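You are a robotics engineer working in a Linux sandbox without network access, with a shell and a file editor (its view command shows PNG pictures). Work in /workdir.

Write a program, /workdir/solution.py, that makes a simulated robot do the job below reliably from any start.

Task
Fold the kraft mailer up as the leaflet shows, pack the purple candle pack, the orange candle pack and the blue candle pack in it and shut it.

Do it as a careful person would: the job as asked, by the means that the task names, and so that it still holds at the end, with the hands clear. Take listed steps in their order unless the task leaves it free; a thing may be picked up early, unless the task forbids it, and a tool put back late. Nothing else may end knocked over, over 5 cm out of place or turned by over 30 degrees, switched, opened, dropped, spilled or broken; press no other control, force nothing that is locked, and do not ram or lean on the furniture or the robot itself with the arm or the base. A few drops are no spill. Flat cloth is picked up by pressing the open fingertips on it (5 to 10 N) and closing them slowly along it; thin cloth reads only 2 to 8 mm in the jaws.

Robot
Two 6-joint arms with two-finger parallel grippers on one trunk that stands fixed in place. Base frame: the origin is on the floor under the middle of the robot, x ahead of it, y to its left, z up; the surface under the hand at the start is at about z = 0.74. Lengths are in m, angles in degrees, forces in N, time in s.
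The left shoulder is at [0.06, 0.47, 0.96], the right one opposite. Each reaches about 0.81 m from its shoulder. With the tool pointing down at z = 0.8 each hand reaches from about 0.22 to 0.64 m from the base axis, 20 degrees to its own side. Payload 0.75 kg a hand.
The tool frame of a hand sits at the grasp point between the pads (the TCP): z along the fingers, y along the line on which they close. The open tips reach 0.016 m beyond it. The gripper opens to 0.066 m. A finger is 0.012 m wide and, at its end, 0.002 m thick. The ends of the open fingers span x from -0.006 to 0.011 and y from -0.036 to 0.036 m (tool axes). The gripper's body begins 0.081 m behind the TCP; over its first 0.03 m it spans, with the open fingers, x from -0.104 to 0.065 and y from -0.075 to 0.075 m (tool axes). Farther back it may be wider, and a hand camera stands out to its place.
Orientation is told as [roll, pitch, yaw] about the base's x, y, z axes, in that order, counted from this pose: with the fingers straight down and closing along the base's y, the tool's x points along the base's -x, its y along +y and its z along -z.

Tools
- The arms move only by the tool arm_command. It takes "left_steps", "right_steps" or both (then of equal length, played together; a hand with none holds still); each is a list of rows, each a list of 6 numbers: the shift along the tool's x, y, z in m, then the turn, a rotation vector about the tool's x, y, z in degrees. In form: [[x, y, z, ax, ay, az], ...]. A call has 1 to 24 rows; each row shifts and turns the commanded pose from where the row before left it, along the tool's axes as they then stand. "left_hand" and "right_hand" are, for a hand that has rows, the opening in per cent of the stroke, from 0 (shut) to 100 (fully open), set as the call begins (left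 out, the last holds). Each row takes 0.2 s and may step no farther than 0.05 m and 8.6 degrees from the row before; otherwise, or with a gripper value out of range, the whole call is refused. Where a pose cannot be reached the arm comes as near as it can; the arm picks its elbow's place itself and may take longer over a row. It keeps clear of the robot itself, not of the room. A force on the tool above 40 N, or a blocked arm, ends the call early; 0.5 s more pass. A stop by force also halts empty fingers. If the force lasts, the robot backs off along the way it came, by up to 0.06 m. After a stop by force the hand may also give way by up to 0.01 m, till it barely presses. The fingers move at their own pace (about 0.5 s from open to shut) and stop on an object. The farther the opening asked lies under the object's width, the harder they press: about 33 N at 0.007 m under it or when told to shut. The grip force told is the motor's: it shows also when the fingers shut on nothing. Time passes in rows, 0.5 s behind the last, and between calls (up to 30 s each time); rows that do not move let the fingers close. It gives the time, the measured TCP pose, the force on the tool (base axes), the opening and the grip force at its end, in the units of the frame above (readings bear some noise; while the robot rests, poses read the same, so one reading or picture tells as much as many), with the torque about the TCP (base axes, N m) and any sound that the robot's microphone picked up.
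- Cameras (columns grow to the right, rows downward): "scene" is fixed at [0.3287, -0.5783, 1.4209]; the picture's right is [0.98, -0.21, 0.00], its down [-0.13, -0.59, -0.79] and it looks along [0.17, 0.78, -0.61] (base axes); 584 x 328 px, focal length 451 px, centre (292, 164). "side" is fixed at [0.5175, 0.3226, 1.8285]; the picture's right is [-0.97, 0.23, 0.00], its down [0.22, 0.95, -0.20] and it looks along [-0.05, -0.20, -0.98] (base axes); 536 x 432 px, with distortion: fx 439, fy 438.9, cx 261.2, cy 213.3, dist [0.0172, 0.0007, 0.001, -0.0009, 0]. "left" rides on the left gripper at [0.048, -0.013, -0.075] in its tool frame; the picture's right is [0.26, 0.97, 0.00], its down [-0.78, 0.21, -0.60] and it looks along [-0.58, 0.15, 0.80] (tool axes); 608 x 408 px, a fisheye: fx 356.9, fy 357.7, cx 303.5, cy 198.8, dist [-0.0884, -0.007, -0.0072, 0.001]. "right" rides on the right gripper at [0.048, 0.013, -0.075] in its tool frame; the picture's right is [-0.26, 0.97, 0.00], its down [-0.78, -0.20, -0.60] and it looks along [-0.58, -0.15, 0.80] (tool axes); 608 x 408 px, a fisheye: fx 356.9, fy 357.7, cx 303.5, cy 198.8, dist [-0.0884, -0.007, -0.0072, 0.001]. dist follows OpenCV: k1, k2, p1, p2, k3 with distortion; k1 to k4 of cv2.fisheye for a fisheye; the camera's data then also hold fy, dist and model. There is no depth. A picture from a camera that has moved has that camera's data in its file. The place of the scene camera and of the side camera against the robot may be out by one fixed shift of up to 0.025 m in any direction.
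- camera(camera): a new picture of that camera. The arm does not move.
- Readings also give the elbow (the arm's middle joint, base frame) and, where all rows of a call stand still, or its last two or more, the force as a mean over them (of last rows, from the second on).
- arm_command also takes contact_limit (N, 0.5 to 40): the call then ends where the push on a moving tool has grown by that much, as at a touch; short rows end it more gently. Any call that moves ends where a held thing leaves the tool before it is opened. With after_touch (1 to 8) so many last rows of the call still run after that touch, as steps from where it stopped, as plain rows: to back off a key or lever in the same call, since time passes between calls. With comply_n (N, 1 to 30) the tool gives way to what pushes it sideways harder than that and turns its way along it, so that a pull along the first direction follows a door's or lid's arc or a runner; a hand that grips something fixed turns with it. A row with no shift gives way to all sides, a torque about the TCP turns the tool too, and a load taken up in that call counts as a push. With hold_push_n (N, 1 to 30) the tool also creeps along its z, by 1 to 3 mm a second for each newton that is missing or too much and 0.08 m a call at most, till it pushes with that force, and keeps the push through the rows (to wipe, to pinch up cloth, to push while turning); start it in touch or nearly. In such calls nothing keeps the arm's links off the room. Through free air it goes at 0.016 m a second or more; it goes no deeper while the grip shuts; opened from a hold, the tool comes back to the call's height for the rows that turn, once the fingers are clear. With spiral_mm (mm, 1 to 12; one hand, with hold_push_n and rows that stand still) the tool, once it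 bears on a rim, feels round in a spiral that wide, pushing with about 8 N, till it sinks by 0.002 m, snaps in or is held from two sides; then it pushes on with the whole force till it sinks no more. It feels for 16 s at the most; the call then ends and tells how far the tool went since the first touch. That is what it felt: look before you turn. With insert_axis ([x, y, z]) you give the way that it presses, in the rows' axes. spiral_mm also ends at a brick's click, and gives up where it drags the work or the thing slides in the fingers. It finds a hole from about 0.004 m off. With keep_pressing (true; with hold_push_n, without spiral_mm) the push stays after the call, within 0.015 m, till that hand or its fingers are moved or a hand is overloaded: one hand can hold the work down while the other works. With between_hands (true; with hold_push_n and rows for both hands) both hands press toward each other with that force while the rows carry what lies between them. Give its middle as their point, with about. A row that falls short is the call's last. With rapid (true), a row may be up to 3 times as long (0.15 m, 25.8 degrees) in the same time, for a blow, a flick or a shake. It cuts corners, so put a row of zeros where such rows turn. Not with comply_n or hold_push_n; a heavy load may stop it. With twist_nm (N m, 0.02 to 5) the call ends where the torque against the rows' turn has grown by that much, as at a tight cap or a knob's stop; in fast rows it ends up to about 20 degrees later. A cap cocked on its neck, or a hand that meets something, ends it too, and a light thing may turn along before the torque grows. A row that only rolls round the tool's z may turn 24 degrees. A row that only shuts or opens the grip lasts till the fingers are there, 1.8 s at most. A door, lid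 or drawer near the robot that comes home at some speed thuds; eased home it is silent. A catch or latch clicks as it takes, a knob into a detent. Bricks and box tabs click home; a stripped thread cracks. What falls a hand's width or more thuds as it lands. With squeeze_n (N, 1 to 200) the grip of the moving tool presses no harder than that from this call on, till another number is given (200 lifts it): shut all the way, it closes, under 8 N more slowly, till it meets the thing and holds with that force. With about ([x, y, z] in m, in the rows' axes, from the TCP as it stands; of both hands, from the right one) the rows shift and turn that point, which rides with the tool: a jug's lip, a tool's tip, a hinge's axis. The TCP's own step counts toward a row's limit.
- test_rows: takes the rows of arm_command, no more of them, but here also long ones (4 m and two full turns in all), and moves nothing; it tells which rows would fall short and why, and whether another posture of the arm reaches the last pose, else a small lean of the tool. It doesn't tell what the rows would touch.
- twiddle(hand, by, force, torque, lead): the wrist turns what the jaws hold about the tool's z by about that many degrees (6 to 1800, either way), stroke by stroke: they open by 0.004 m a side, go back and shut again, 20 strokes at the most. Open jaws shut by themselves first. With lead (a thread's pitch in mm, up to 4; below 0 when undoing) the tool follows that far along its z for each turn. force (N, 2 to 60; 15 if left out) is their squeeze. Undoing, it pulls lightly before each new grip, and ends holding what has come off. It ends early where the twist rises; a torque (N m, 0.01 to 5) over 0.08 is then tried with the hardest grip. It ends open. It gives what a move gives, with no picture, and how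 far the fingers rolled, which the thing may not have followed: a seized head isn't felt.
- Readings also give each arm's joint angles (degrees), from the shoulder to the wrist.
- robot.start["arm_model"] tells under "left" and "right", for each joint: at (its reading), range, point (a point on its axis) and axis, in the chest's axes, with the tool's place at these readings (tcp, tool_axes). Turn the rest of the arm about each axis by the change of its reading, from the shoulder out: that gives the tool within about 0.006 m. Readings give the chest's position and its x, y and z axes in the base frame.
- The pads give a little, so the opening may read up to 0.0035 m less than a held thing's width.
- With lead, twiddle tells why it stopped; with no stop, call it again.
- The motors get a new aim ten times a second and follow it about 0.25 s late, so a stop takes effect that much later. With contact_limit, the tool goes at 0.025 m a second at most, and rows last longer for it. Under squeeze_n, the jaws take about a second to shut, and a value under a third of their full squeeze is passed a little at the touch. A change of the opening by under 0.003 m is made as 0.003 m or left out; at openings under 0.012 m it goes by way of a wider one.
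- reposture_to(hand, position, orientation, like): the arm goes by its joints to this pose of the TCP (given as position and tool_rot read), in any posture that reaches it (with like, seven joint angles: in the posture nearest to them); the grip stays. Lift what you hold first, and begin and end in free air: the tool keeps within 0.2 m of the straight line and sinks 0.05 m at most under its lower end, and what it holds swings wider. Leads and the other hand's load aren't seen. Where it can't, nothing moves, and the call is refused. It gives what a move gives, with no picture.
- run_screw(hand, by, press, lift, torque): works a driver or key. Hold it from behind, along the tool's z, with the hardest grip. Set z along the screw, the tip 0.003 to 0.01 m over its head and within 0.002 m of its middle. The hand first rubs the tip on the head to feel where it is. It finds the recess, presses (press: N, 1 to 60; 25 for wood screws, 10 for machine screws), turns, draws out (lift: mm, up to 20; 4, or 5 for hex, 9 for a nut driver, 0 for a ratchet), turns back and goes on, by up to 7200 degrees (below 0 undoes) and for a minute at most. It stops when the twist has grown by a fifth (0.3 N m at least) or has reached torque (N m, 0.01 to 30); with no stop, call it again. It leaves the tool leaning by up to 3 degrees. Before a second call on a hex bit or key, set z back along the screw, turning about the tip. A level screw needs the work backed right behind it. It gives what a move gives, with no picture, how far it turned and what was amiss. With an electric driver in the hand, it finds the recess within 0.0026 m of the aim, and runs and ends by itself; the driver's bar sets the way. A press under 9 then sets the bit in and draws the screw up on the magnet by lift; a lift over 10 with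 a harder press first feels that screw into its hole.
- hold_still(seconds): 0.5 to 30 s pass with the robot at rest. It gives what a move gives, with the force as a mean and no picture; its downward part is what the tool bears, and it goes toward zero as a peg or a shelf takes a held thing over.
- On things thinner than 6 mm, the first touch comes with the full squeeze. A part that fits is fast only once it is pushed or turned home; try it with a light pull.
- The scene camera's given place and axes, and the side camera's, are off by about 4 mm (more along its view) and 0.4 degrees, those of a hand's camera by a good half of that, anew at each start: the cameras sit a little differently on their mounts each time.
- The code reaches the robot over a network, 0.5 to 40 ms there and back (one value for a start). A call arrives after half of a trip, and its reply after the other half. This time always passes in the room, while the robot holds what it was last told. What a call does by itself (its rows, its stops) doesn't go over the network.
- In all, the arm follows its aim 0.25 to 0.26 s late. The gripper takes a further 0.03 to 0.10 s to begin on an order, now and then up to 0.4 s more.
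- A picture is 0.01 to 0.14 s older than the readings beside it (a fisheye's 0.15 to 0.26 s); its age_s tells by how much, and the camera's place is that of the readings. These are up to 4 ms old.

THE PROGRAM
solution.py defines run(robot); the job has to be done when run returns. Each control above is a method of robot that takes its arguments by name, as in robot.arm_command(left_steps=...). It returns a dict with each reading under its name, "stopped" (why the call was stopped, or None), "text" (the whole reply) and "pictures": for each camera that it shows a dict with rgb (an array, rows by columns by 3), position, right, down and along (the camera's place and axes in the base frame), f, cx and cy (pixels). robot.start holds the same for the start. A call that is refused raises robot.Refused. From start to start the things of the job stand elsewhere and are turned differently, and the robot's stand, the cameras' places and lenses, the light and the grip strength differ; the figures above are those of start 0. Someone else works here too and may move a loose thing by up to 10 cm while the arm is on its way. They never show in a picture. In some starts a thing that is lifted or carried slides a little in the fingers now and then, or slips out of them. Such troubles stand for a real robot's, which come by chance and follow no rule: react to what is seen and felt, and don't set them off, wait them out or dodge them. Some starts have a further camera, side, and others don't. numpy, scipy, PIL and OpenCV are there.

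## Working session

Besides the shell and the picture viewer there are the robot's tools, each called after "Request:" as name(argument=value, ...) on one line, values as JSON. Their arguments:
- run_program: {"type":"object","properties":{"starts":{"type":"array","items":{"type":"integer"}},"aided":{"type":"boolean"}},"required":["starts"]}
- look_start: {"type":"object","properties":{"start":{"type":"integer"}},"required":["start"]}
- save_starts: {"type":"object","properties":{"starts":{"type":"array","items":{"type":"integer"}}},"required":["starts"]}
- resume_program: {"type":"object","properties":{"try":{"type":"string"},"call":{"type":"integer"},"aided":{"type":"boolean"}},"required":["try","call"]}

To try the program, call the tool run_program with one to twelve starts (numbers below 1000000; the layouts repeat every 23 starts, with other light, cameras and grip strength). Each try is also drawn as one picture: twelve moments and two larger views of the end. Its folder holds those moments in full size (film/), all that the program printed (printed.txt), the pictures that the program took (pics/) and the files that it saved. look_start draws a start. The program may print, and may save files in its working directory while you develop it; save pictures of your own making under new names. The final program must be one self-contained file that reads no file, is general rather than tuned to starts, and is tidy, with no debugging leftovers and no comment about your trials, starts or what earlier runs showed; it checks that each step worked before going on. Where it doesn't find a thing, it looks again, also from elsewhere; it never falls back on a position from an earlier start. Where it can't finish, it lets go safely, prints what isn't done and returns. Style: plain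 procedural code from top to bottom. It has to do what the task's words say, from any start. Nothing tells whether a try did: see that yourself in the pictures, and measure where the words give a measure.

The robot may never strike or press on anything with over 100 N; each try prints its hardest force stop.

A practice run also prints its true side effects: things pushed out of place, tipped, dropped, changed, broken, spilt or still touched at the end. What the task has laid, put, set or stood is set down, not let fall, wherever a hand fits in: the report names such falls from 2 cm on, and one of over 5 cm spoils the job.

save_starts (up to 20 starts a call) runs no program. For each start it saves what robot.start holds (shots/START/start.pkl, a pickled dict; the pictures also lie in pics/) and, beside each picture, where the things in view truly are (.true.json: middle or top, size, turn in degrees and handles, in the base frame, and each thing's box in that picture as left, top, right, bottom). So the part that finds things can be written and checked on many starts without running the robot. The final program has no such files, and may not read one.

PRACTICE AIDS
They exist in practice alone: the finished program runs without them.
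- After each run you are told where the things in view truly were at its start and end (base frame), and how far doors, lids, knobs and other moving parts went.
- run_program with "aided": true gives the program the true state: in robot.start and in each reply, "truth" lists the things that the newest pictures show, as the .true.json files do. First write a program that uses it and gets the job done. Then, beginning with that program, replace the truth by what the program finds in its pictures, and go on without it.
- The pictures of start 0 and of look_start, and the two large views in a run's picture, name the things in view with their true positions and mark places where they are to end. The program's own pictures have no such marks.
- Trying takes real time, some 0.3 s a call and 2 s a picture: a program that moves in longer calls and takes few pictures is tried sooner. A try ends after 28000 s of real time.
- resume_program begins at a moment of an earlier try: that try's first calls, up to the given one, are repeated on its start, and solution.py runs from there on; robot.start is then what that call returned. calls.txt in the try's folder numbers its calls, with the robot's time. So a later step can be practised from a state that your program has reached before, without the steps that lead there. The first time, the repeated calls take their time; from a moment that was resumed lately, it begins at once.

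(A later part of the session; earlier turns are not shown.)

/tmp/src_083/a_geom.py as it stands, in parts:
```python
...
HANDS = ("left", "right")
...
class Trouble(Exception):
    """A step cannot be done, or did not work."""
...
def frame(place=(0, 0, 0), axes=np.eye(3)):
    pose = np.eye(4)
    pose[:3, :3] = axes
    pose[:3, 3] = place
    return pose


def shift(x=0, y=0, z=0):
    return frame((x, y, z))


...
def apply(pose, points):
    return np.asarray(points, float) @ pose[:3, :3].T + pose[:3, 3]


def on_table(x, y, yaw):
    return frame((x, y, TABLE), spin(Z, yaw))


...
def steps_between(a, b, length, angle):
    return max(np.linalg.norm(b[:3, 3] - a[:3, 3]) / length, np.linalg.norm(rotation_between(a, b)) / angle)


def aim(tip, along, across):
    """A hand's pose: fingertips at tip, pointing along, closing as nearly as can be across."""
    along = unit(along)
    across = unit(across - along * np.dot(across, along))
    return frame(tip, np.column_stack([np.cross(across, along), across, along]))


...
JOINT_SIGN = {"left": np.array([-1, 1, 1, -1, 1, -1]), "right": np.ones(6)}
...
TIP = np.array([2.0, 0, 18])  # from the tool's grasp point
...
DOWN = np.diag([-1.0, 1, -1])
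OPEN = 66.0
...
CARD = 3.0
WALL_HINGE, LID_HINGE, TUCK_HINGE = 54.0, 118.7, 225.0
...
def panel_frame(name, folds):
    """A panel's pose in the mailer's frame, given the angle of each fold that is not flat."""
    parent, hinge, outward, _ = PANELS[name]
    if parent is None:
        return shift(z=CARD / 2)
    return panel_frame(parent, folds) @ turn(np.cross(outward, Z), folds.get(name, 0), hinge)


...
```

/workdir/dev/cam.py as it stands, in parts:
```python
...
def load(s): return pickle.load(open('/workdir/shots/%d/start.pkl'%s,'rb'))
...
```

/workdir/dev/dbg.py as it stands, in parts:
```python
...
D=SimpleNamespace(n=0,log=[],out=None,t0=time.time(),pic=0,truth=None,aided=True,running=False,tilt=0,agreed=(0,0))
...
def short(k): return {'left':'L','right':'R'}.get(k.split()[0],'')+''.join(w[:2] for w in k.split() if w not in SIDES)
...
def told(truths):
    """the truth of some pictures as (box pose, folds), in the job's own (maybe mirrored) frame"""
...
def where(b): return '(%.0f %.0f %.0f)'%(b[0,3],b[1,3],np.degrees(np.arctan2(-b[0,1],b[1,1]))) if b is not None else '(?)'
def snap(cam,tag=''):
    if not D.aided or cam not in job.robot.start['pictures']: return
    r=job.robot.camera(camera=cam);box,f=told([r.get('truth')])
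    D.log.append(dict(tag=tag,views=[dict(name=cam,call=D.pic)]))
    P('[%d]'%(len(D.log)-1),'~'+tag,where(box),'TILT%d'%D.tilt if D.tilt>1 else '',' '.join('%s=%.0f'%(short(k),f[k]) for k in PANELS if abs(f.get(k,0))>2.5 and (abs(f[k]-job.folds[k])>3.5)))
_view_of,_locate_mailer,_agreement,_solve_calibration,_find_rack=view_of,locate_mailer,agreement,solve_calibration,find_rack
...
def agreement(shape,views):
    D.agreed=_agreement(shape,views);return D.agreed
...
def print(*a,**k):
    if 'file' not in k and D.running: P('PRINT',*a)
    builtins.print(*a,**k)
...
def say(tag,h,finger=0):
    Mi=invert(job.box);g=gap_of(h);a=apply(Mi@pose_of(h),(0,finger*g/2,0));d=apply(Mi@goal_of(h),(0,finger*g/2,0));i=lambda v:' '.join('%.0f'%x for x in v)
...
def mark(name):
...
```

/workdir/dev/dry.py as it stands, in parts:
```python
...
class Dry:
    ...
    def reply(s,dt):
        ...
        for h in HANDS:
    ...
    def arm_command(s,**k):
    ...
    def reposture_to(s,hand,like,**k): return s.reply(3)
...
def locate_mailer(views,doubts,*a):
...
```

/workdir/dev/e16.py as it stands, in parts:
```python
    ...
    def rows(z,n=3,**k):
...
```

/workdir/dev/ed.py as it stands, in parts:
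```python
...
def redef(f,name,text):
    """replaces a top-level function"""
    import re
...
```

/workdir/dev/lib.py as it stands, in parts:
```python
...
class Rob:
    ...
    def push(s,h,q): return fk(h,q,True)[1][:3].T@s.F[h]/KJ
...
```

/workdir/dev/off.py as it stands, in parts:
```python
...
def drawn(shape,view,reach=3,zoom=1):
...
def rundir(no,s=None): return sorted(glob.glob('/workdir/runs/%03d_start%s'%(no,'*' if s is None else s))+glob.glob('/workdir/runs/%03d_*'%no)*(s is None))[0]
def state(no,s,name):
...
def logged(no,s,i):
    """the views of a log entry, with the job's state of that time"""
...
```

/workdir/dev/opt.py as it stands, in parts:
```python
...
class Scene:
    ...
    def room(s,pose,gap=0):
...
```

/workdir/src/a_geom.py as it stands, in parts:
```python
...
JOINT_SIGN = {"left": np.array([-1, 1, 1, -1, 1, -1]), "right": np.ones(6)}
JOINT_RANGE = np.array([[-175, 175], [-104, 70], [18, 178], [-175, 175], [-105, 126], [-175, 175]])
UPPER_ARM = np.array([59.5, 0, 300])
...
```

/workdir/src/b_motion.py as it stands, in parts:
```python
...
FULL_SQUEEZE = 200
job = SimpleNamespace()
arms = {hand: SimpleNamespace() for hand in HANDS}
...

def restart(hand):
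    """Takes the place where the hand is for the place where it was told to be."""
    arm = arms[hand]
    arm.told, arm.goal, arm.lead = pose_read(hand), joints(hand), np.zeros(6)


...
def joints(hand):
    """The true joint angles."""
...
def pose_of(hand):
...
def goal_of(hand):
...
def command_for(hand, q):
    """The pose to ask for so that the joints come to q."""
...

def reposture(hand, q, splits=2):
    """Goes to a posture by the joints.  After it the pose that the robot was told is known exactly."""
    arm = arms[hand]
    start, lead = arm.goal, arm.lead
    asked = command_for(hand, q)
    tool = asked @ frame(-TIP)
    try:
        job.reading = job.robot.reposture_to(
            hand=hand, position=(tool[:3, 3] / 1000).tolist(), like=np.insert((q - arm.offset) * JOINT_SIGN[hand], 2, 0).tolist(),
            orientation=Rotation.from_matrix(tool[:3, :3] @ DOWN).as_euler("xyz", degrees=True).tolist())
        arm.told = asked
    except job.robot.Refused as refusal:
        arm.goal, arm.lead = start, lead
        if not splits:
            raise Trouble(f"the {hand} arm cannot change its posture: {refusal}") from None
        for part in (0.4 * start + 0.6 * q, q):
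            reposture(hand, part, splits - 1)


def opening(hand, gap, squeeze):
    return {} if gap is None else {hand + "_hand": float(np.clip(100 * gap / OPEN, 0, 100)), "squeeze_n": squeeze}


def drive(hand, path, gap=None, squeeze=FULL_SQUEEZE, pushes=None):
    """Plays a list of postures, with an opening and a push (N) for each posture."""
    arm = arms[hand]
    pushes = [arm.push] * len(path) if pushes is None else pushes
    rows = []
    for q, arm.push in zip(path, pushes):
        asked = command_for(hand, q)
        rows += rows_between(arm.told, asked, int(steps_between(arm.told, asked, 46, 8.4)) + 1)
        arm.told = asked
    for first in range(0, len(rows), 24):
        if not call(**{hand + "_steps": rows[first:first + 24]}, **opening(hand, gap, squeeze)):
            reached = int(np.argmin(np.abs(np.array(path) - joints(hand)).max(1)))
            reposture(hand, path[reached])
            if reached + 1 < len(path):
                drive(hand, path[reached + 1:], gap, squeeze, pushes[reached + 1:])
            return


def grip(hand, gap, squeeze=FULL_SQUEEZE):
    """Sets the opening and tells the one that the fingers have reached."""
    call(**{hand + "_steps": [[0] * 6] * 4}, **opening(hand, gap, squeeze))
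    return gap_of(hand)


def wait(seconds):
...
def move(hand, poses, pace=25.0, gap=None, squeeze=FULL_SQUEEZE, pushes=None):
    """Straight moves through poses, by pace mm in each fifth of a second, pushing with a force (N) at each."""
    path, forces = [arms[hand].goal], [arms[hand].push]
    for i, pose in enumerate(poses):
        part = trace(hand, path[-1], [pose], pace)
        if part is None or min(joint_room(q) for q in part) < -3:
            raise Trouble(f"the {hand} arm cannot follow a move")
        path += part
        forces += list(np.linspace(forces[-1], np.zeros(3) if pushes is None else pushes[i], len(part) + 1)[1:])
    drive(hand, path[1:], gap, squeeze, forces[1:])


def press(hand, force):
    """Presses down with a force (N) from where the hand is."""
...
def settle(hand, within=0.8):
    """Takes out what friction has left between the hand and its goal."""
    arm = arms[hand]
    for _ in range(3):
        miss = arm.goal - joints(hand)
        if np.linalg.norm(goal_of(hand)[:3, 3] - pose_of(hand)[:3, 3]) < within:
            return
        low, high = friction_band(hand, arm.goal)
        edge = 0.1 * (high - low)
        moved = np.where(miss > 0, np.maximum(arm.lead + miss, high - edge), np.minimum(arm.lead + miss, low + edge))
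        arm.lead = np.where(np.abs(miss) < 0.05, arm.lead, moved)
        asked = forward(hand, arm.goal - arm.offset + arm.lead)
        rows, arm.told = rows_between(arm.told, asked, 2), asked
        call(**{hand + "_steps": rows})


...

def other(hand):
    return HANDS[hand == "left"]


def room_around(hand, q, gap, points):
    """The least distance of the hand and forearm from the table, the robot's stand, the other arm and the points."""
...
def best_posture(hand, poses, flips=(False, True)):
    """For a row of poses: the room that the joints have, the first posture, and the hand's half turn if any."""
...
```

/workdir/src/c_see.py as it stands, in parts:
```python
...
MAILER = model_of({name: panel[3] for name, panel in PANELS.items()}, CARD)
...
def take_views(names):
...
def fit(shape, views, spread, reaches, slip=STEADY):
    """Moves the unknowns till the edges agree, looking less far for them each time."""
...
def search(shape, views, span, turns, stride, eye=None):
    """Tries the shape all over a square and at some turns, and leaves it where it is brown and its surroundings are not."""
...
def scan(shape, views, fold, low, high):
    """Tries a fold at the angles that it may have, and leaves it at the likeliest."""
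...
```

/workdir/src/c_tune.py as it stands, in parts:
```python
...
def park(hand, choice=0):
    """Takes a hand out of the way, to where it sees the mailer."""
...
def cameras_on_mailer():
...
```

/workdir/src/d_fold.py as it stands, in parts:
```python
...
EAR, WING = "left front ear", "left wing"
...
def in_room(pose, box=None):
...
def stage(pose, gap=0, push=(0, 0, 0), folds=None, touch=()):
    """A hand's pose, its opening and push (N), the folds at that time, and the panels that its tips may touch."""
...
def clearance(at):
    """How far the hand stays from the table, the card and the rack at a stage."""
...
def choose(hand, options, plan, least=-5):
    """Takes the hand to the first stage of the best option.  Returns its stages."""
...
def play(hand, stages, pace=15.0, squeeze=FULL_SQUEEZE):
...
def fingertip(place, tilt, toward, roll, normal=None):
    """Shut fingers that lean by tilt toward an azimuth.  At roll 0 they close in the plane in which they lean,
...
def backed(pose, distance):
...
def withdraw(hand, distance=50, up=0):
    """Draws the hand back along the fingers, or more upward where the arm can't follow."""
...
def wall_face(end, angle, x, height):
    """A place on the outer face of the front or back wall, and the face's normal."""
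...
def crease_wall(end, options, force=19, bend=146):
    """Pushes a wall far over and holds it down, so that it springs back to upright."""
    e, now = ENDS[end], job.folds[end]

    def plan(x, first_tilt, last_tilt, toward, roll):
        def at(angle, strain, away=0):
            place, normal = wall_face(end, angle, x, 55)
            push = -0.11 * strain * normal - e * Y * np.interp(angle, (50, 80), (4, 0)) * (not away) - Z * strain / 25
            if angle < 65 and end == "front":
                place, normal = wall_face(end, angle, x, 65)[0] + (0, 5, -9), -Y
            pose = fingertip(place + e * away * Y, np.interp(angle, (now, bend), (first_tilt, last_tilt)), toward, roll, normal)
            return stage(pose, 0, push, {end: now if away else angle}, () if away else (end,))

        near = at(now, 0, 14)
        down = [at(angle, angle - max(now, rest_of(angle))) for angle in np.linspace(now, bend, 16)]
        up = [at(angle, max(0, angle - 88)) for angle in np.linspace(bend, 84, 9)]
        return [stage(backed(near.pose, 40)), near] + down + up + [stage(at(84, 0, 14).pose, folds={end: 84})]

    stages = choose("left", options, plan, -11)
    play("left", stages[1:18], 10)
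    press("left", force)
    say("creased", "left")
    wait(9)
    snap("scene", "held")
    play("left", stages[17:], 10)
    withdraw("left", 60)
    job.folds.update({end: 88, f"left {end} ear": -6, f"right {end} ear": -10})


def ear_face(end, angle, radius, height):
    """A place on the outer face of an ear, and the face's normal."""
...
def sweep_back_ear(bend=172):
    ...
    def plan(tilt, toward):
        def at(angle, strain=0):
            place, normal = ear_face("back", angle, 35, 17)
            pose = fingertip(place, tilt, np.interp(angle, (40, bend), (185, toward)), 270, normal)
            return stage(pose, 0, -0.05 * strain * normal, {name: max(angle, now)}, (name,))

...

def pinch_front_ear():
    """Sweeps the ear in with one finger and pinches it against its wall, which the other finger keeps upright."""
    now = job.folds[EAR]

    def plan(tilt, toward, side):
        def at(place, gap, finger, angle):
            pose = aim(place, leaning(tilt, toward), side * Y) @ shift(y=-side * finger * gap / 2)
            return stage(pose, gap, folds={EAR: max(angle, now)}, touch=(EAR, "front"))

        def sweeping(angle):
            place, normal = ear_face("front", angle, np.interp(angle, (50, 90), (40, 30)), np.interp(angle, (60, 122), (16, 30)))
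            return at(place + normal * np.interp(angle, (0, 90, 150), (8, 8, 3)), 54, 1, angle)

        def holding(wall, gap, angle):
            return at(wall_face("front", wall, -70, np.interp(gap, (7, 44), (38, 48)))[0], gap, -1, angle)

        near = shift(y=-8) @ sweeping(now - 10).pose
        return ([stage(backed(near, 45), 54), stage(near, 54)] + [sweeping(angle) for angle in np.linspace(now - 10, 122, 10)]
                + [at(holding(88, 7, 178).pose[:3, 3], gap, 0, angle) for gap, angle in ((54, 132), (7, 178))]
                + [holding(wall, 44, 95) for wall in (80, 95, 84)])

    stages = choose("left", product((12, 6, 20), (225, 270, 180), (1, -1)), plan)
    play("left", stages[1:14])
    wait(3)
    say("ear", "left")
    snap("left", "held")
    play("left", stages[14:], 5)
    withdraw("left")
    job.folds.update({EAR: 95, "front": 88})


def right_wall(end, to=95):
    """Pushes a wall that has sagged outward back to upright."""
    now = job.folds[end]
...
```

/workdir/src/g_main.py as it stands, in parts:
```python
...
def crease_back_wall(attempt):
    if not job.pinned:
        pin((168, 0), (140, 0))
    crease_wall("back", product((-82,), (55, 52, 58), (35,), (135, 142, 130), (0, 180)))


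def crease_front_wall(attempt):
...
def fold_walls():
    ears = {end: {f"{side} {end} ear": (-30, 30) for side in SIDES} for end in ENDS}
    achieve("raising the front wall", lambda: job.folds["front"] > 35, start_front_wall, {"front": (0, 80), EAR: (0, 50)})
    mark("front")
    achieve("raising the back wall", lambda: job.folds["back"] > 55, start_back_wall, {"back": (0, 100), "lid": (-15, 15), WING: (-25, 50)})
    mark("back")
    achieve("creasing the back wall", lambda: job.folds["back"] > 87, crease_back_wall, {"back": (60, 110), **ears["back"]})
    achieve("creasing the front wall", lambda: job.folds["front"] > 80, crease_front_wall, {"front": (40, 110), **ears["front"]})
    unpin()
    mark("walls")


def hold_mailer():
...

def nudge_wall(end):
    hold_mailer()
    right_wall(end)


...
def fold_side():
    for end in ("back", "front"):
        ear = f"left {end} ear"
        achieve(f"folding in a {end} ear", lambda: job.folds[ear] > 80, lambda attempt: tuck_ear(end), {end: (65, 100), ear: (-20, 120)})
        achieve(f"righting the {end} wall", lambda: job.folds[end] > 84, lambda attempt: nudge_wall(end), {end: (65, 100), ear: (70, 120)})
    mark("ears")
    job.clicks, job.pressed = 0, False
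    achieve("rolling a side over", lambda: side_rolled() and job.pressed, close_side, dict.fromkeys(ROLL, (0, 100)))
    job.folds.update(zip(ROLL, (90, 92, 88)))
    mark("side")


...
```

```bash
cd /workdir && cat dev/dry.py dev/d.sh dev/ed.py; for s in 0 1 2 3 4 6 7 8 10 11 12 13; do echo "$s: $(grep -v option runs/088_start$s/out.txt | grep -E 'PRINT' | sed -E 's/^#[0-9]+ t[0-9]+ PRINT //' | cut -c1-90 | tr '\n' '|')"; done
```

```text
"""dry run of the planning: dry.py START SEED"""
import sys,os,shutil;sys.path.insert(0,'/workdir/dev');import off;from off import *
s=int(sys.argv[1]);seed=int(sys.argv[2]) if len(sys.argv)>2 else 0;rng=np.random.default_rng(seed+100*s);N=float(seed>0)
d='/tmp/dry/%d_%d'%(s,seed);shutil.rmtree(d,ignore_errors=True);os.makedirs(d);os.chdir(d)
class Dry:
    Refused=KeyError
    def __init__(s,st): s.start=load(st);s.start.pop('truth',0)
    def reply(s,dt):
        r=dict(job.reading);r.pop('pictures',0);r['clock']=r['clock']+dt;r['stopped']=None;r['text']=''
        for h in HANDS:
            q=arms[h].goal;p=forward(h,q)@frame(-TIP)
            r[h+'_position']=p[:3,3]/1000;r[h+'_tool_rot']=Rotation.from_matrix(p[:3,:3]@DOWN).as_euler('xyz',degrees=True);r[h+'_joint angles']=np.insert(q*JOINT_SIGN[h],2,0)
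            r[h+'_contact_force']=-arms[h].push/.8
        return r
    def arm_command(s,**k):
        n=len(k.get('left_steps') or k.get('right_steps'));r=s.reply(.5+.2*n)
        for h in HANDS:
            if h+'_hand' in k: r[h+'_finger_gap']=max(.016 if k.get('squeeze_n')==PACK_SQUEEZE else .005,k[h+'_hand']*.00066)
            for row in k.get(h+'_steps',[]): assert np.linalg.norm(row[:3])<=.05 and np.linalg.norm(row[3:])<=8.6,row
        return r
    def reposture_to(s,hand,like,**k): return s.reply(3)
    def hold_still(s,seconds): return s.reply(seconds)
def calibrate(): job.box=true_box(s);park('left');park('right')
def locate_rack(views,pose,span):
    return SimpleNamespace(pose=true_rack(s))
TYPICAL={'swing_front_wall':{'front':51,EAR:27},'swing_back_wall':{"back":76,"lid":1,WING:-2},'raise_edge':{},'sweep_back_ear':{}}
def locate_mailer(views,doubts,*a):
    if doubts or D.moved:
        job.box=job.box@frame((*rng.normal(0,2.5*N,2),0),spin(Z,rng.normal(0,N)));D.moved=False
    for k in doubts: job.folds[k]+=rng.normal(0,1.5*N)
    return True
D.moved=False
def after(name,f):
    g=getattr(off,name)
    def w(*a,**k):
        t0=time.time();r=g(*a,**k);f(*a);D.moved=True;P(name,where(job.box),'%.0fs'%(time.time()-t0));return r
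    setattr(off,name,w)
def dragged(by,askew): job.box=turn(Z,-np.clip(askew,-12,12)*min(1,np.linalg.norm(by)/170),apply(job.box,(0,20,0)))@job.box
after('drag_blank',dragged)
after('swing_front_wall',lambda:job.folds.update({'front':51,EAR:27}))
after('swing_back_wall',lambda:job.folds.update({"back":76,"lid":1,WING:-2}))
after('stop_front',lambda:0)
after('crease_wall',lambda end,*a:job.folds.update({end:92 if end=='back' else 87}))
for n in 'pin clamp_front raise_edge sweep_back_ear pinch_front_ear right_wall roll_side press_side carry_mailer twist_flap pinch_wing take_pack lay_pack shut_lid'.split(): after(n,lambda *a:0)
_best=best_option
def best_option(hand,options,plan,least):
    options=list(options);D.seen=[]
    try:
        r=_best(hand,options,plan,least);P('   room',*['%s:%.0f/%.0f'%x for x in D.seen if np.isfinite(x[2])][-1:]);return r
    except Trouble:
        try: survey(hand,options,plan)
        except Trouble: pass
        raise Exception('no room')
off.best_option=best_option;off.note_option=lambda o,a,b:P('   room pack %.0f %.0f'%(a,b)) if o=='pack' else D.seen.append((o,a,b));off.say=lambda *a:0
off.rack_still_there=lambda:True;off.true_packs=lambda *a:0;off.calibrate=calibrate;off.locate_rack=locate_rack;off.locate_mailer=locate_mailer;off.take_views=lambda n:[0];off.agreement=lambda *a:(99,1);off.find_rack=off._find_rack
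for extra in sys.argv[3:]: exec(extra,vars(off))
launch(Dry(s));guarded(off.do_job);print(open(d+'/out.txt').read())
#!/bin/bash
# d.sh "start seed" ... : dry runs, two at a time, with a digest
export OMP_NUM_THREADS=1 OPENBLAS_NUM_THREADS=1; cd /workdir
printf '%s\n' "$@" | xargs -P2 -I{} sh -c 'python3 dev/dry.py {} > "/tmp/dry/{}.txt" 2>&1'
for a in "$@"; do echo "== $a: $(grep -c drag_blank "/tmp/dry/$a.txt") drags; $(grep 'room pack' "/tmp/dry/$a.txt" | cut -d' ' -f8- | tr '\n' ';') $(tail -2 "/tmp/dry/$a.txt" | head -1)"; grep -E "PRINT|FAILED|Error" "/tmp/dry/$a.txt" | uniq -f2 | cut -c1-170; done
def sub(f,a,b,n=1):
    f={'a':'src/a_geom.py','b':'src/b_motion.py','s':'src/c_see.py','t':'src/c_tune.py','d':'src/d_fold.py','e':'src/e_lid.py','f':'src/f_pack.py','g':'src/g_main.py','D':'dev/dbg.py'}.get(f,f)
    f='/workdir/'+f;s=open(f).read();assert s.count(a)>=1,(f,a);open(f,'w').write(s.replace(a,b,n))
def redef(f,name,text):
    """replaces a top-level function"""
    import re
    f='/workdir/'+{'a':'src/a_geom.py','b':'src/b_motion.py','s':'src/c_see.py','t':'src/c_tune.py','d':'src/d_fold.py','e':'src/e_lid.py','f':'src/f_pack.py','g':'src/g_main.py','D':'dev/dbg.py'}.get(f,f)
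    s=open(f).read();m=re.search(r'^def %s\(.*?(?=\n\n\n|\n\Z|\Z)'%name,s,re.S|re.M);assert m,name
    open(f,'w').write(s[:m.start()]+text.strip('\n')+s[m.end():])
0: Trouble with placing the blank: the arm was stopped: stopped in row 4 (left hand): the for|
1: 
2: Trouble with folding the tuck flap: the left arm cannot follow a move.|
3: 
4: 
6: Trouble with packing a candle pack: a pack has slipped out of the fingers.|
7: 
8: Trouble with packing a candle pack: a pack has slipped out of the fingers.|
10: 
11: Trouble with righting the back wall: the left hand finds no room to work.|Trouble with righting the back wall: the left hand finds no room to work.|
12: 
13: 
```

```bash
cd /workdir && cat > /tmp/rw.py <<'E'
import sys;sys.path.insert(0,'/workdir/dev');import off;from off import *
off.note_option=lambda *a:0
for mk,bk in (('walls',72),('walls',64),('turned',72)):
    state(88,11 if mk=='walls' else 13,mk);job.folds.update({'back':bk,'left back ear':96,WING:0})
    if mk=='walls': job.box=on_table(393,240,-94)
    print(mk,bk,where(job.box));now=bk;res=[]
    for x,h,tilt,toward,roll in product((-80,-88),(48,38),(45,52,60,68),(146,156,166),(270,90)):
        def at(angle):
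            place,normal=wall_face('back',angle,x,h)
            return stage(fingertip(place,tilt,toward,roll,normal),0,(0,0,0),{'back':max(angle,now)},('back',))
        st=[stage(backed(at(now-14).pose,45)),at(now-14),at(95)]
        c=min(clearance(s) for s in st)
        if c>-5:
            a=best_posture('left',[in_room(s.pose) for s in st],(False,))[0]
            res.append((min(c,a),(x,h,tilt,toward,roll),c,a,clearance(st[0])))
    for r in sorted(res)[::-1][:6]: print('  wall',r[1],'card %.0f arm %.0f start %.0f'%r[2:])
    res=[]
    for x,h,tilt,toward,roll in product((-125,),(50,),(25,40,55),(135,150,165),(270,90,0,180)):
        def at(angle):
            p=panel_frame('lid',{'back':angle});place,normal=apply(p,(x,LID_HINGE+h,-1.5)),-p[:3,2]
            return stage(fingertip(place,tilt,toward,roll,normal),0,(0,0,0),{'back':max(angle,now)},(WING,))
        st=[stage(backed(at(now-10).pose,45)),at(now-10),at(100)]
        c=min(clearance(s) for s in st)
        if c>-5:
            a=best_posture('left',[in_room(s.pose) for s in st],(False,))[0]
            res.append((min(c,a),(x,h,tilt,toward,roll),c,a,clearance(st[0])))
    for r in sorted(res)[::-1][:6]: print('  wing',r[1],'card %.0f arm %.0f start %.0f'%r[2:])
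E
OMP_NUM_THREADS=1 python3 /tmp/rw.py
```

```text
walls 72 (393 240 -94)
  wall (-88, 48, 60, 146, 270) card 1 arm 7 start 18
  wall (-80, 48, 60, 146, 270) card 1 arm 7 start 16
  wall (-80, 38, 68, 146, 270) card 3 arm 0 start 24
  wall (-88, 38, 68, 156, 270) card 0 arm 4 start 23
  wall (-88, 48, 68, 156, 270) card 0 arm 8 start 20
  wall (-80, 38, 68, 156, 270) card 0 arm 4 start 18
  wing (-125, 50, 40, 150, 180) card 13 arm 22 start 26
  wing (-125, 50, 40, 135, 0) card 13 arm 13 start 31
  wing (-125, 50, 40, 135, 270) card 14 arm 13 start 31
  wing (-125, 50, 40, 135, 90) card 15 arm 12 start 32
  wing (-125, 50, 40, 135, 180) card 16 arm 12 start 32
  wing (-125, 50, 55, 150, 270) card 13 arm 11 start 32
walls 64 (393 240 -94)
  wall (-88, 48, 68, 156, 270) card 0 arm 6 start 17
  wall (-88, 38, 68, 156, 270) card 0 arm 0 start 20
  wall (-88, 38, 68, 166, 270) card -1 arm 0 start 20
  wall (-88, 38, 60, 166, 270) card -3 arm 15 start 7
  wall (-80, 38, 68, 166, 270) card -3 arm 0 start 14
  wall (-80, 48, 60, 146, 270) card -3 arm 5 start 6
  wing (-125, 50, 55, 165, 180) card 9 arm 18 start 22
  wing (-125, 50, 40, 150, 90) card 9 arm 18 start 20
  wing (-125, 50, 40, 150, 180) card 8 arm 18 start 20
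  wing (-125, 50, 55, 165, 90) card 8 arm 19 start 22
  wing (-125, 50, 40, 135, 0) card 9 arm 7 start 25
  wing (-125, 50, 40, 135, 270) card 9 arm 7 start 26
turned 72 (385 167 85)
  wall (-88, 38, 68, 166, 270) card -1 arm 4 start 21
  wall (-80, 38, 68, 166, 270) card -2 arm 4 start 15
  wall (-80, 48, 52, 146, 270) card -3 arm 3 start 3
  wall (-88, 38, 60, 156, 270) card -4 arm 2 start 11
  wall (-88, 48, 68, 166, 270) card -4 arm 13 start 16
  wall (-88, 38, 60, 166, 270) card -4 arm 19 start 10
  wing (-125, 50, 40, 135, 180) card 14 arm 15 start 29
  wing (-125, 50, 40, 135, 90) card 13 arm 14 start 29
  wing (-125, 50, 55, 150, 180) card 14 arm 11 start 31
  wing (-125, 50, 40, 135, 270) card 11 arm 15 start 29
  wing (-125, 50, 55, 150, 270) card 11 arm 14 start 30
  wing (-125, 50, 40, 135, 0) card 10 arm 15 start 28
```

```bash
cd /workdir && cp -r src /tmp/src_088 && cat > /tmp/e.py <<'E'
import sys;sys.path.insert(0,'/workdir/dev');from ed import *
sub('a','[18, 178], [-175, 175], [-105, 126], [-175, 175]]','[18, 178], [-169, 169], [-105, 126], [-171, 171]]')
redef('b','call','''
def ran_through(hand, reply):
    """Takes in the reply to a move.  Something that leaves the fingers halts both hands, and the other one is then set back to work."""
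    job.reading = reply
    job.clicks += reply["text"].count("click")
    if reply["stopped"] and "left the tool" not in reply["stopped"]:
        for each in HANDS:
            arms[each].push = np.zeros(3)
            restart(each)
        raise Trouble("the arm was stopped: " + reply["stopped"])
    if reply["stopped"]:
        arm = arms[other(hand)]
        push, arm.push = arm.push, np.zeros(3)
        reposture(other(hand), arm.goal)
        drive(other(hand), [arm.goal] * 5 * int(push.any()), pushes=np.linspace(0, push, 6)[1:])
    return not reply["stopped"]


def call(hand, rows, gap=None, squeeze=FULL_SQUEEZE):
    """Plays rows.  Tells whether they ran to their end."""
    fingers = {} if gap is None else {hand + "_hand": float(np.clip(100 * gap / OPEN, 0, 100)), "squeeze_n": squeeze}
    return ran_through(hand, job.robot.arm_command(**{hand + "_steps": rows}, **fingers))
''')
redef('b','reposture','''
def reposture(hand, q, splits=2):
    """Goes to a posture by the joints.  After it the pose that the robot was told is known exactly."""
    arm = arms[hand]
    start, lead = arm.goal, arm.lead
    asked = command_for(hand, q)
    tool = asked @ frame(-TIP)
    try:
        while not ran_through(hand, job.robot.reposture_to(
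                hand=hand, position=(tool[:3, 3] / 1000).tolist(), like=np.insert((q - arm.offset) * JOINT_SIGN[hand], 2, 0).tolist(),
                orientation=Rotation.from_matrix(tool[:3, :3] @ DOWN).as_euler("xyz", degrees=True).tolist())):
            pass
        arm.told = asked
    except job.robot.Refused as refusal:
        arm.goal, arm.lead = start, lead
        if not splits:
            raise Trouble(f"the {hand} arm cannot change its posture: {refusal}") from None
        for part in (0.4 * start + 0.6 * q, q):
            reposture(hand, part, splits - 1)
''')
sub('b','''def opening(hand, gap, squeeze):
    return {} if gap is None else {hand + "_hand": float(np.clip(100 * gap / OPEN, 0, 100)), "squeeze_n": squeeze}


''','')
sub('b','''if not call(**{hand + "_steps": rows[first:first + 24]}, **opening(hand, gap, squeeze)):''','''if not call(hand, rows[first:first + 24], gap, squeeze):''')
sub('b','''    call(**{hand + "_steps": [[0] * 6] * 4}, **opening(hand, gap, squeeze))
''','''    while not call(hand, [[0] * 6] * 4, gap, squeeze):
        reposture(hand, arms[hand].goal)
''')
sub('b','''        call(**{hand + "_steps": rows})
''','''        if not call(hand, rows):
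            reposture(hand, arm.goal)
''')
sub('b','''    drive(hand, path[1:], gap, squeeze, forces[1:])
''','''    drive(hand, path[1:], gap, squeeze, forces[1:])
    if steps_between(pose_of(hand), goal_of(hand), 45, 20) > 1:
        raise Trouble(f"the {hand} arm has not followed a move")
''')
sub('b','''def other(hand):
    return HANDS[hand == "left"]


''','')
sub('b','''def restart(hand):''','''def other(hand):
    return HANDS[hand == "left"]


def restart(hand):''')
redef('d','pinch_front_ear','''
def pinch_front_ear():
    """Sweeps the ear in with one finger and pinches it against its wall, which the other finger keeps upright.
    The hand leans away at first, since an ear that is pushed high up tips its wall and digs into the base."""
    now = job.folds[EAR]

    def plan(aside, first_lean, last_lean, side):
        def at(place, gap, finger, angle):
            lean = np.interp(angle, (45, 110), (first_lean, last_lean))
            pose = aim(place, np.tan(np.radians((aside, lean, -45))), side * Y) @ shift(y=-side * finger * gap / 2)
            return stage(pose, gap, folds={EAR: max(angle, now)}, touch=(EAR, "front"))

        def sweeping(angle):
            place, normal = ear_face("front", angle, np.interp(angle, (50, 90), (40, 30)), np.interp(angle, (0, 60, 122), (15, 20, 30)))
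            return at(place + normal * np.interp(angle, (0, 90, 150), (4, 7, 3)), 24 + 10 * np.digitize(angle, (45, 65, 85)), 1, angle)

        def holding(wall, gap, angle):
            return at(wall_face("front", wall, -70, np.interp(gap, (7, 44), (38, 48)))[0], gap, -1, angle)

        near = shift(y=-10) @ sweeping(now - 10).pose
        return ([stage(backed(near, 45), 24), stage(near, 24)] + [sweeping(angle) for angle in np.linspace(now - 10, 122, 10)]
                + [at(holding(88, 7, 178).pose[:3, 3], gap, 0, angle) for gap, angle in ((54, 132), (7, 178))]
                + [holding(wall, 44, 95) for wall in (80, 95, 84)])

    stages = choose("left", product((20, 27, 14), (25, 21), (10, 4), (1, -1)), plan)
    play("left", stages[1:14])
    wait(3)
    say("ear", "left")
    snap("left", "held")
    play("left", stages[14:], 5)
    withdraw("left")
    job.folds.update({EAR: 95, "front": 88})
''')
sub('d','''place, normal = ear_face("back", angle, 35, 17)''','''place, normal = ear_face("back", angle, np.interp(angle, (50, 100), (38, 35)), np.interp(angle, (0, 70), (12, 18)))''')
sub('d','''job.folds.update({end: 88, f"left {end} ear": -6, f"right {end} ear": -10})''','''job.folds.update({end: 89, f"left {end} ear": -11 - 6 * e, f"right {end} ear": -15 - 2 * e})''')
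redef('d','right_wall','''
def right_wall(end, to):
    """Pushes a wall that has sagged outward back to upright.  The back one is pushed by the wing, where the hand has room."""
    now = job.folds[end]

    def plan(tilt, toward, roll):
        def at(angle):
            if end == "front":
                place, normal = wall_face(end, angle, -30, 48)
            else:
                wing = panel_frame(WING, {**job.folds, end: angle})
                place, normal = apply(wing, (-112, 160, -CARD / 2)), -wing[:3, 2]
            return stage(fingertip(place, tilt, toward, roll, normal), 0, -normal * (angle > now), {end: max(angle, now)}, (end, WING))

        away = 14 if end == "front" else 9
        return [stage(backed(at(now - away).pose, 45)), at(now - away), at(to), at(now - 0.7 * away)]

    options = {"back": product((42, 55), (135, 150), (180, 270, 90)), "front": product((24, 14, 34), (-125, -110, -140), (270,))}
    stages = choose("left", options[end], plan)
    play("left", stages[1:2])
    play("left", stages[2:3], 6)
    say("nudge", "left")
    snap("scene", "nudged")
    play("left", stages[3:], 10)
    withdraw("left")
    job.folds[end] = 88
''')
sub('g','''def nudge_wall(end):
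    hold_mailer()
    right_wall(end)''','''def nudge_wall(end, attempt):
    hold_mailer()
    right_wall(end, (99 if end == "back" else 95) + 3 * attempt)''')
sub('g','lambda attempt: nudge_wall(end), {end: (65, 100), ear: (70, 120)})','lambda attempt: nudge_wall(end, attempt), {end: (60, 100), ear: (70, 120)})')
sub('g','''    mark("back")
''','''    job.folds[WING] /= 3
    mark("back")
''')
sub('g','lambda: job.folds["back"] > 87, crease_back_wall','lambda: job.creased and job.folds["back"] > 83, crease_back_wall')
sub('g','''(135, 142, 130), (0, 180)))
''','''(135, 142, 130), (0, 180)))
    job.creased = True
''')
sub('g','''    ears = {end: {f''','''    job.creased = False
    ears = {end: {f''')
E
python3 /tmp/e.py && grep -n "call(" src/*.py | grep -v "^src/b" ; cat > /tmp/lk.py <<'E'
import sys;sys.path.insert(0,'/workdir/dev');import off;from off import *
state(88,0,'walls');views,e=logged(88,0,51)
box,f=told([v.truth for v in views]);print(where(box),where(job.box),[v.name for v in views],{short(k):(round(job.folds[k]),round(f[k])) for k in f if abs(f[k]-job.folds[k])>3})
m=SimpleNamespace(model=MAILER,pose=job.box,folds=dict(job.folds))
search(m,views,120,range(-30,31,5),10);print('search',where(m.pose))
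for name,s in (('moved',m),('stayed',SimpleNamespace(model=MAILER,pose=job.box,folds=dict(job.folds)))):
    fit(s,views,{'pose':(10,10,4)},(12,8,5));print(name,where(s.pose),agreement(s,views),[np.round(v.slip,1) for v in views])
t=SimpleNamespace(model=MAILER,pose=frame((*job.gauge,0))@box,folds={**job.folds,**f});print('true',agreement(t,views))
cv2.imwrite('/workdir/m1.png',np.hstack([cv2.resize(drawn(s,v),(608,408)) for v in views])[...,::-1])
E
OMP_NUM_THREADS=1 python3 /tmp/lk.py
```

```text
(410 225 -99) (395 234 -93) ['scene', 'side', 'left'] {'Rwi': (0, -7), 'li': (3, 0), 'Lfrea': (95, 4)}
search (405 226 -98)
moved (406 229 -99) (np.int64(449), np.float64(0.5529556650246306)) [array([ 0. ,  0. , -0. , -0.1, -0. , -0. ]), array([ 0., -0., -0.,  0.,  0., -0.]), array([-0.1, -0.1,  0. , -0. , -0. ,  0. ])]
stayed (403 231 -97) (np.int64(295), np.float64(0.38113695090439276)) [array([ 0.2,  0. ,  0. , -0. ,  0.2,  0. ]), array([-0.,  0., -0., -0., -0.,  0.]), array([-0.1,  0.3,  0.1, -0.1, -0. , -0. ])]
true (np.int64(618), np.float64(0.894356005788712))
```

```bash
cd /workdir && cat >> /tmp/lk.py <<'E'
print({short(k):round(v) for k,v in job.folds.items() if v},{short(k):round(v) for k,v in f.items() if abs(v)>1})
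for fold,(lo,hi) in e['doubts'].items():
    scan(m,views,fold,lo,hi);print(fold,m.folds[fold],agreement(m,views))
loose={n:2.5 for n,a in job.folds.items() if a}
fit(m,views,{"pose":(5,5,2),**loose,**dict.fromkeys(e['doubts'],6)},(6,4,3));print(where(m.pose),agreement(m,views),{short(k):round(v) for k,v in m.folds.items() if v})
cv2.imwrite('/workdir/m1.png',np.hstack([cv2.resize(drawn(m,v),(608,408)) for v in views])[...,::-1])
E
OMP_NUM_THREADS=1 python3 /tmp/lk.py | tail -4
```

```text
{'fr': 88, 'ba': 88, 'li': 3, 'Lfrea': 95, 'Lbaea': 100, 'Lwi': -2, 'Rfrea': -20, 'Rbaea': -12} {'Rbaea': -14, 'Rfrea': -20, 'ba': 87, 'Rwi': -7, 'fr': 88, 'Lfrea': 4}
front 88 (np.int64(418), np.float64(0.5160493827160494))
left front ear 5.0 (np.int64(428), np.float64(0.528395061728395))
(406 229 -99) (np.int64(459), np.float64(0.5694789081885856)) {'fr': 88, 'ba': 89, 'li': 3, 'Lfrea': 5, 'Lbaea': 100, 'Lwi': -3, 'Rfrea': -20, 'Rbaea': -15}
```

View /workdir/m1.png

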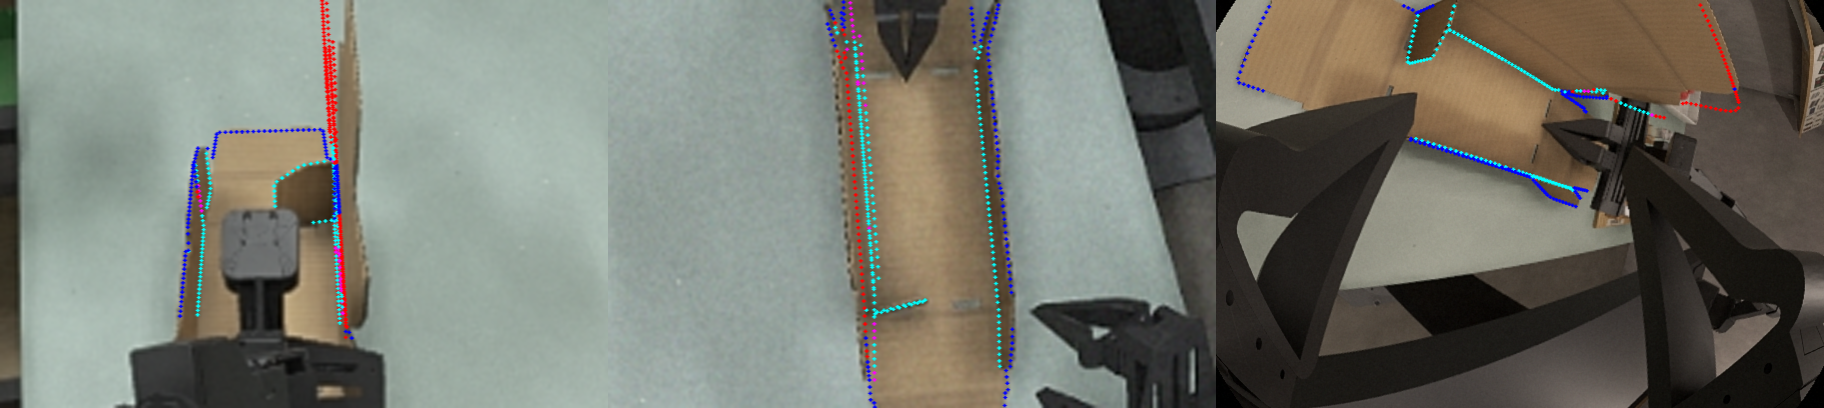

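```bash
cd /workdir && cat > /tmp/e.py <<'E'
import sys;sys.path.insert(0,'/workdir/dev');from ed import *
redef('t','look','''
def look(doubts={}):
    """Finds the mailer's pose and the folds in doubt, from more than one place if need be.  The raised lid is always in doubt."""
    views, lid = [], job.folds["lid"]
    if job.folds["back"] and "lid" not in doubts:
        doubts = {**doubts, "lid": (lid - 10, lid + 10)}
    for choice in range(3):
        park("left", choice)
        if not job.pinned:
            park("right", choice)
        views += take_views(cameras_on_mailer())
        if locate_mailer(views, doubts, 120 + 60 * choice):
            return
    raise Trouble("the mailer does not look as it should")
''')
E
python3 /tmp/e.py; cat > dev/reg.py <<'E'
"""reg.py RUN START : replays the full looks of a run"""
import sys;sys.path.insert(0,'/workdir/dev');import off;from off import *
no,s=int(sys.argv[1]),int(sys.argv[2]);state(no,s,'calibrated');log=pickle.load(open(rundir(no,s)+'/log.pkl','rb'))['log'];R=[]
for i,e in enumerate(log):
    if e['tag']!='look' or not e['doubts'] or not e['folds']['back']: continue
    out=[]
    for new in (0,1):
        views,e=logged(no,s,i);box,f=told([v.truth for v in views]);d=dict(e['doubts']);lid=job.folds['lid']
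        if new and 'lid' not in d: d['lid']=(lid-10,lid+10)
        ok=off._locate_mailer(views,d)
        out.append('%d %.2f '%(ok,D.agreed[1])+' '.join('%s%+.0f'%(short(k),job.folds[k]-f[k]) for k in sorted({*d,'lid','back'}) if k in f))
    print(i,' | '.join(out))
E
(OMP_NUM_THREADS=1 python3 dev/reg.py 88 0 > /tmp/r0; OMP_NUM_THREADS=1 python3 dev/reg.py 88 7 >> /tmp/r0) & OMP_NUM_THREADS=1 python3 dev/reg.py 88 13; wait; cat /tmp/r0
```

```text
28 1 0.98 ba+0 Lwi-3 li+0 | 1 0.98 ba+0 Lwi-3 li+0
31 1 0.97 ba+1 li-0 Rbaea-3 | 1 0.97 ba+1 li-1 Rbaea-3
35 1 0.91 ba+2 fr-0 li+0 Rfrea-2 | 1 0.91 ba+2 fr-0 li+0 Rfrea-2
39 1 0.99 ba+0 li+0 | 1 0.99 ba+0 li+1
42 1 0.97 ba+0 li+0 | 1 0.97 ba+0 li+0
45 1 0.97 ba+0 fr-0 li+0 | 1 0.97 ba+0 fr-0 li+0
52 1 0.97 ba+0 li+0 | 1 0.98 ba+0 li+1
58 1 0.96 ba-1 li+1 | 1 0.96 ba-1 li+2
61 1 0.95 ba-1 fr+1 Lfrea-3 li+1 | 1 0.95 ba-1 fr+1 Lfrea-3 li+2
67 1 0.97 ba-1 li+1 | 1 0.97 ba-1 li+0
70 1 0.98 ba-2 Lwi-4 li+1 | 1 0.98 ba-2 Lwi-4 li+1
101 1 0.92 ba-2 Lwi-5 li+0 | 1 0.92 ba-2 Lwi-5 li+0
103 1 0.90 ba-2 li+1 | 1 0.90 ba-2 li+1
111 1 0.93 ba-3 li-2 tu+0 | 1 0.93 ba-3 li-2 tu+0
34 1 0.97 ba-1 Lwi-0 li+2 | 1 0.97 ba-1 Lwi-0 li+2
37 1 0.94 ba-0 li+3 Rbaea+2 | 1 0.94 ba+0 li+0 Rbaea+1
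41 1 0.89 ba+0 fr+0 li+3 Rfrea+0 | 1 0.90 ba+0 fr-0 li-1 Rfrea+0
45 1 0.90 ba-1 li+3 | 1 0.89 ba-1 li+1
48 1 0.88 ba+0 li+3 | 1 0.88 ba-0 li+1
51 0 0.59 ba+2 fr+0 Lfrea+91 li+3 | 1 0.85 ba+2 fr+1 Lfrea+0 li+2
52 0 0.60 ba+2 fr+0 Lfrea+91 li+3 | 1 0.88 ba+2 fr+1 Lfrea+0 li+3
53 0 0.62 ba+2 fr+0 Lfrea+91 li+3 | 1 0.87 ba+2 fr+1 Lfrea+1 li+3
18 1 0.80 ba+1 Lwi-1 li-3 | 1 0.80 ba+1 Lwi-1 li-3
21 1 0.72 ba-7 li-3 Rbaea+6 | 1 0.93 ba-2 li+4 Rbaea+3
24 1 0.96 ba+1 li-3 Rbaea+1 | 1 0.95 ba-1 li+2 Rbaea+2
28 1 0.94 ba+2 fr-0 li-3 Rfrea+0 | 1 0.94 ba+2 fr-0 li+1 Rfrea+0
32 1 0.90 ba+0 li-3 | 1 0.89 ba-0 li+1
35 1 0.93 ba+0 li-3 | 1 0.92 ba+0 li-0
38 1 0.94 ba+1 li-3 | 1 0.94 ba+0 li+1
41 1 0.95 ba+1 fr+0 li-3 | 1 0.94 ba+1 fr+0 li+0
44 1 0.95 ba+1 fr+0 li-3 | 1 0.95 ba+1 fr+0 li+1
47 1 0.95 ba+1 fr+0 li-3 | 1 0.96 ba+1 fr+0 li+0
```

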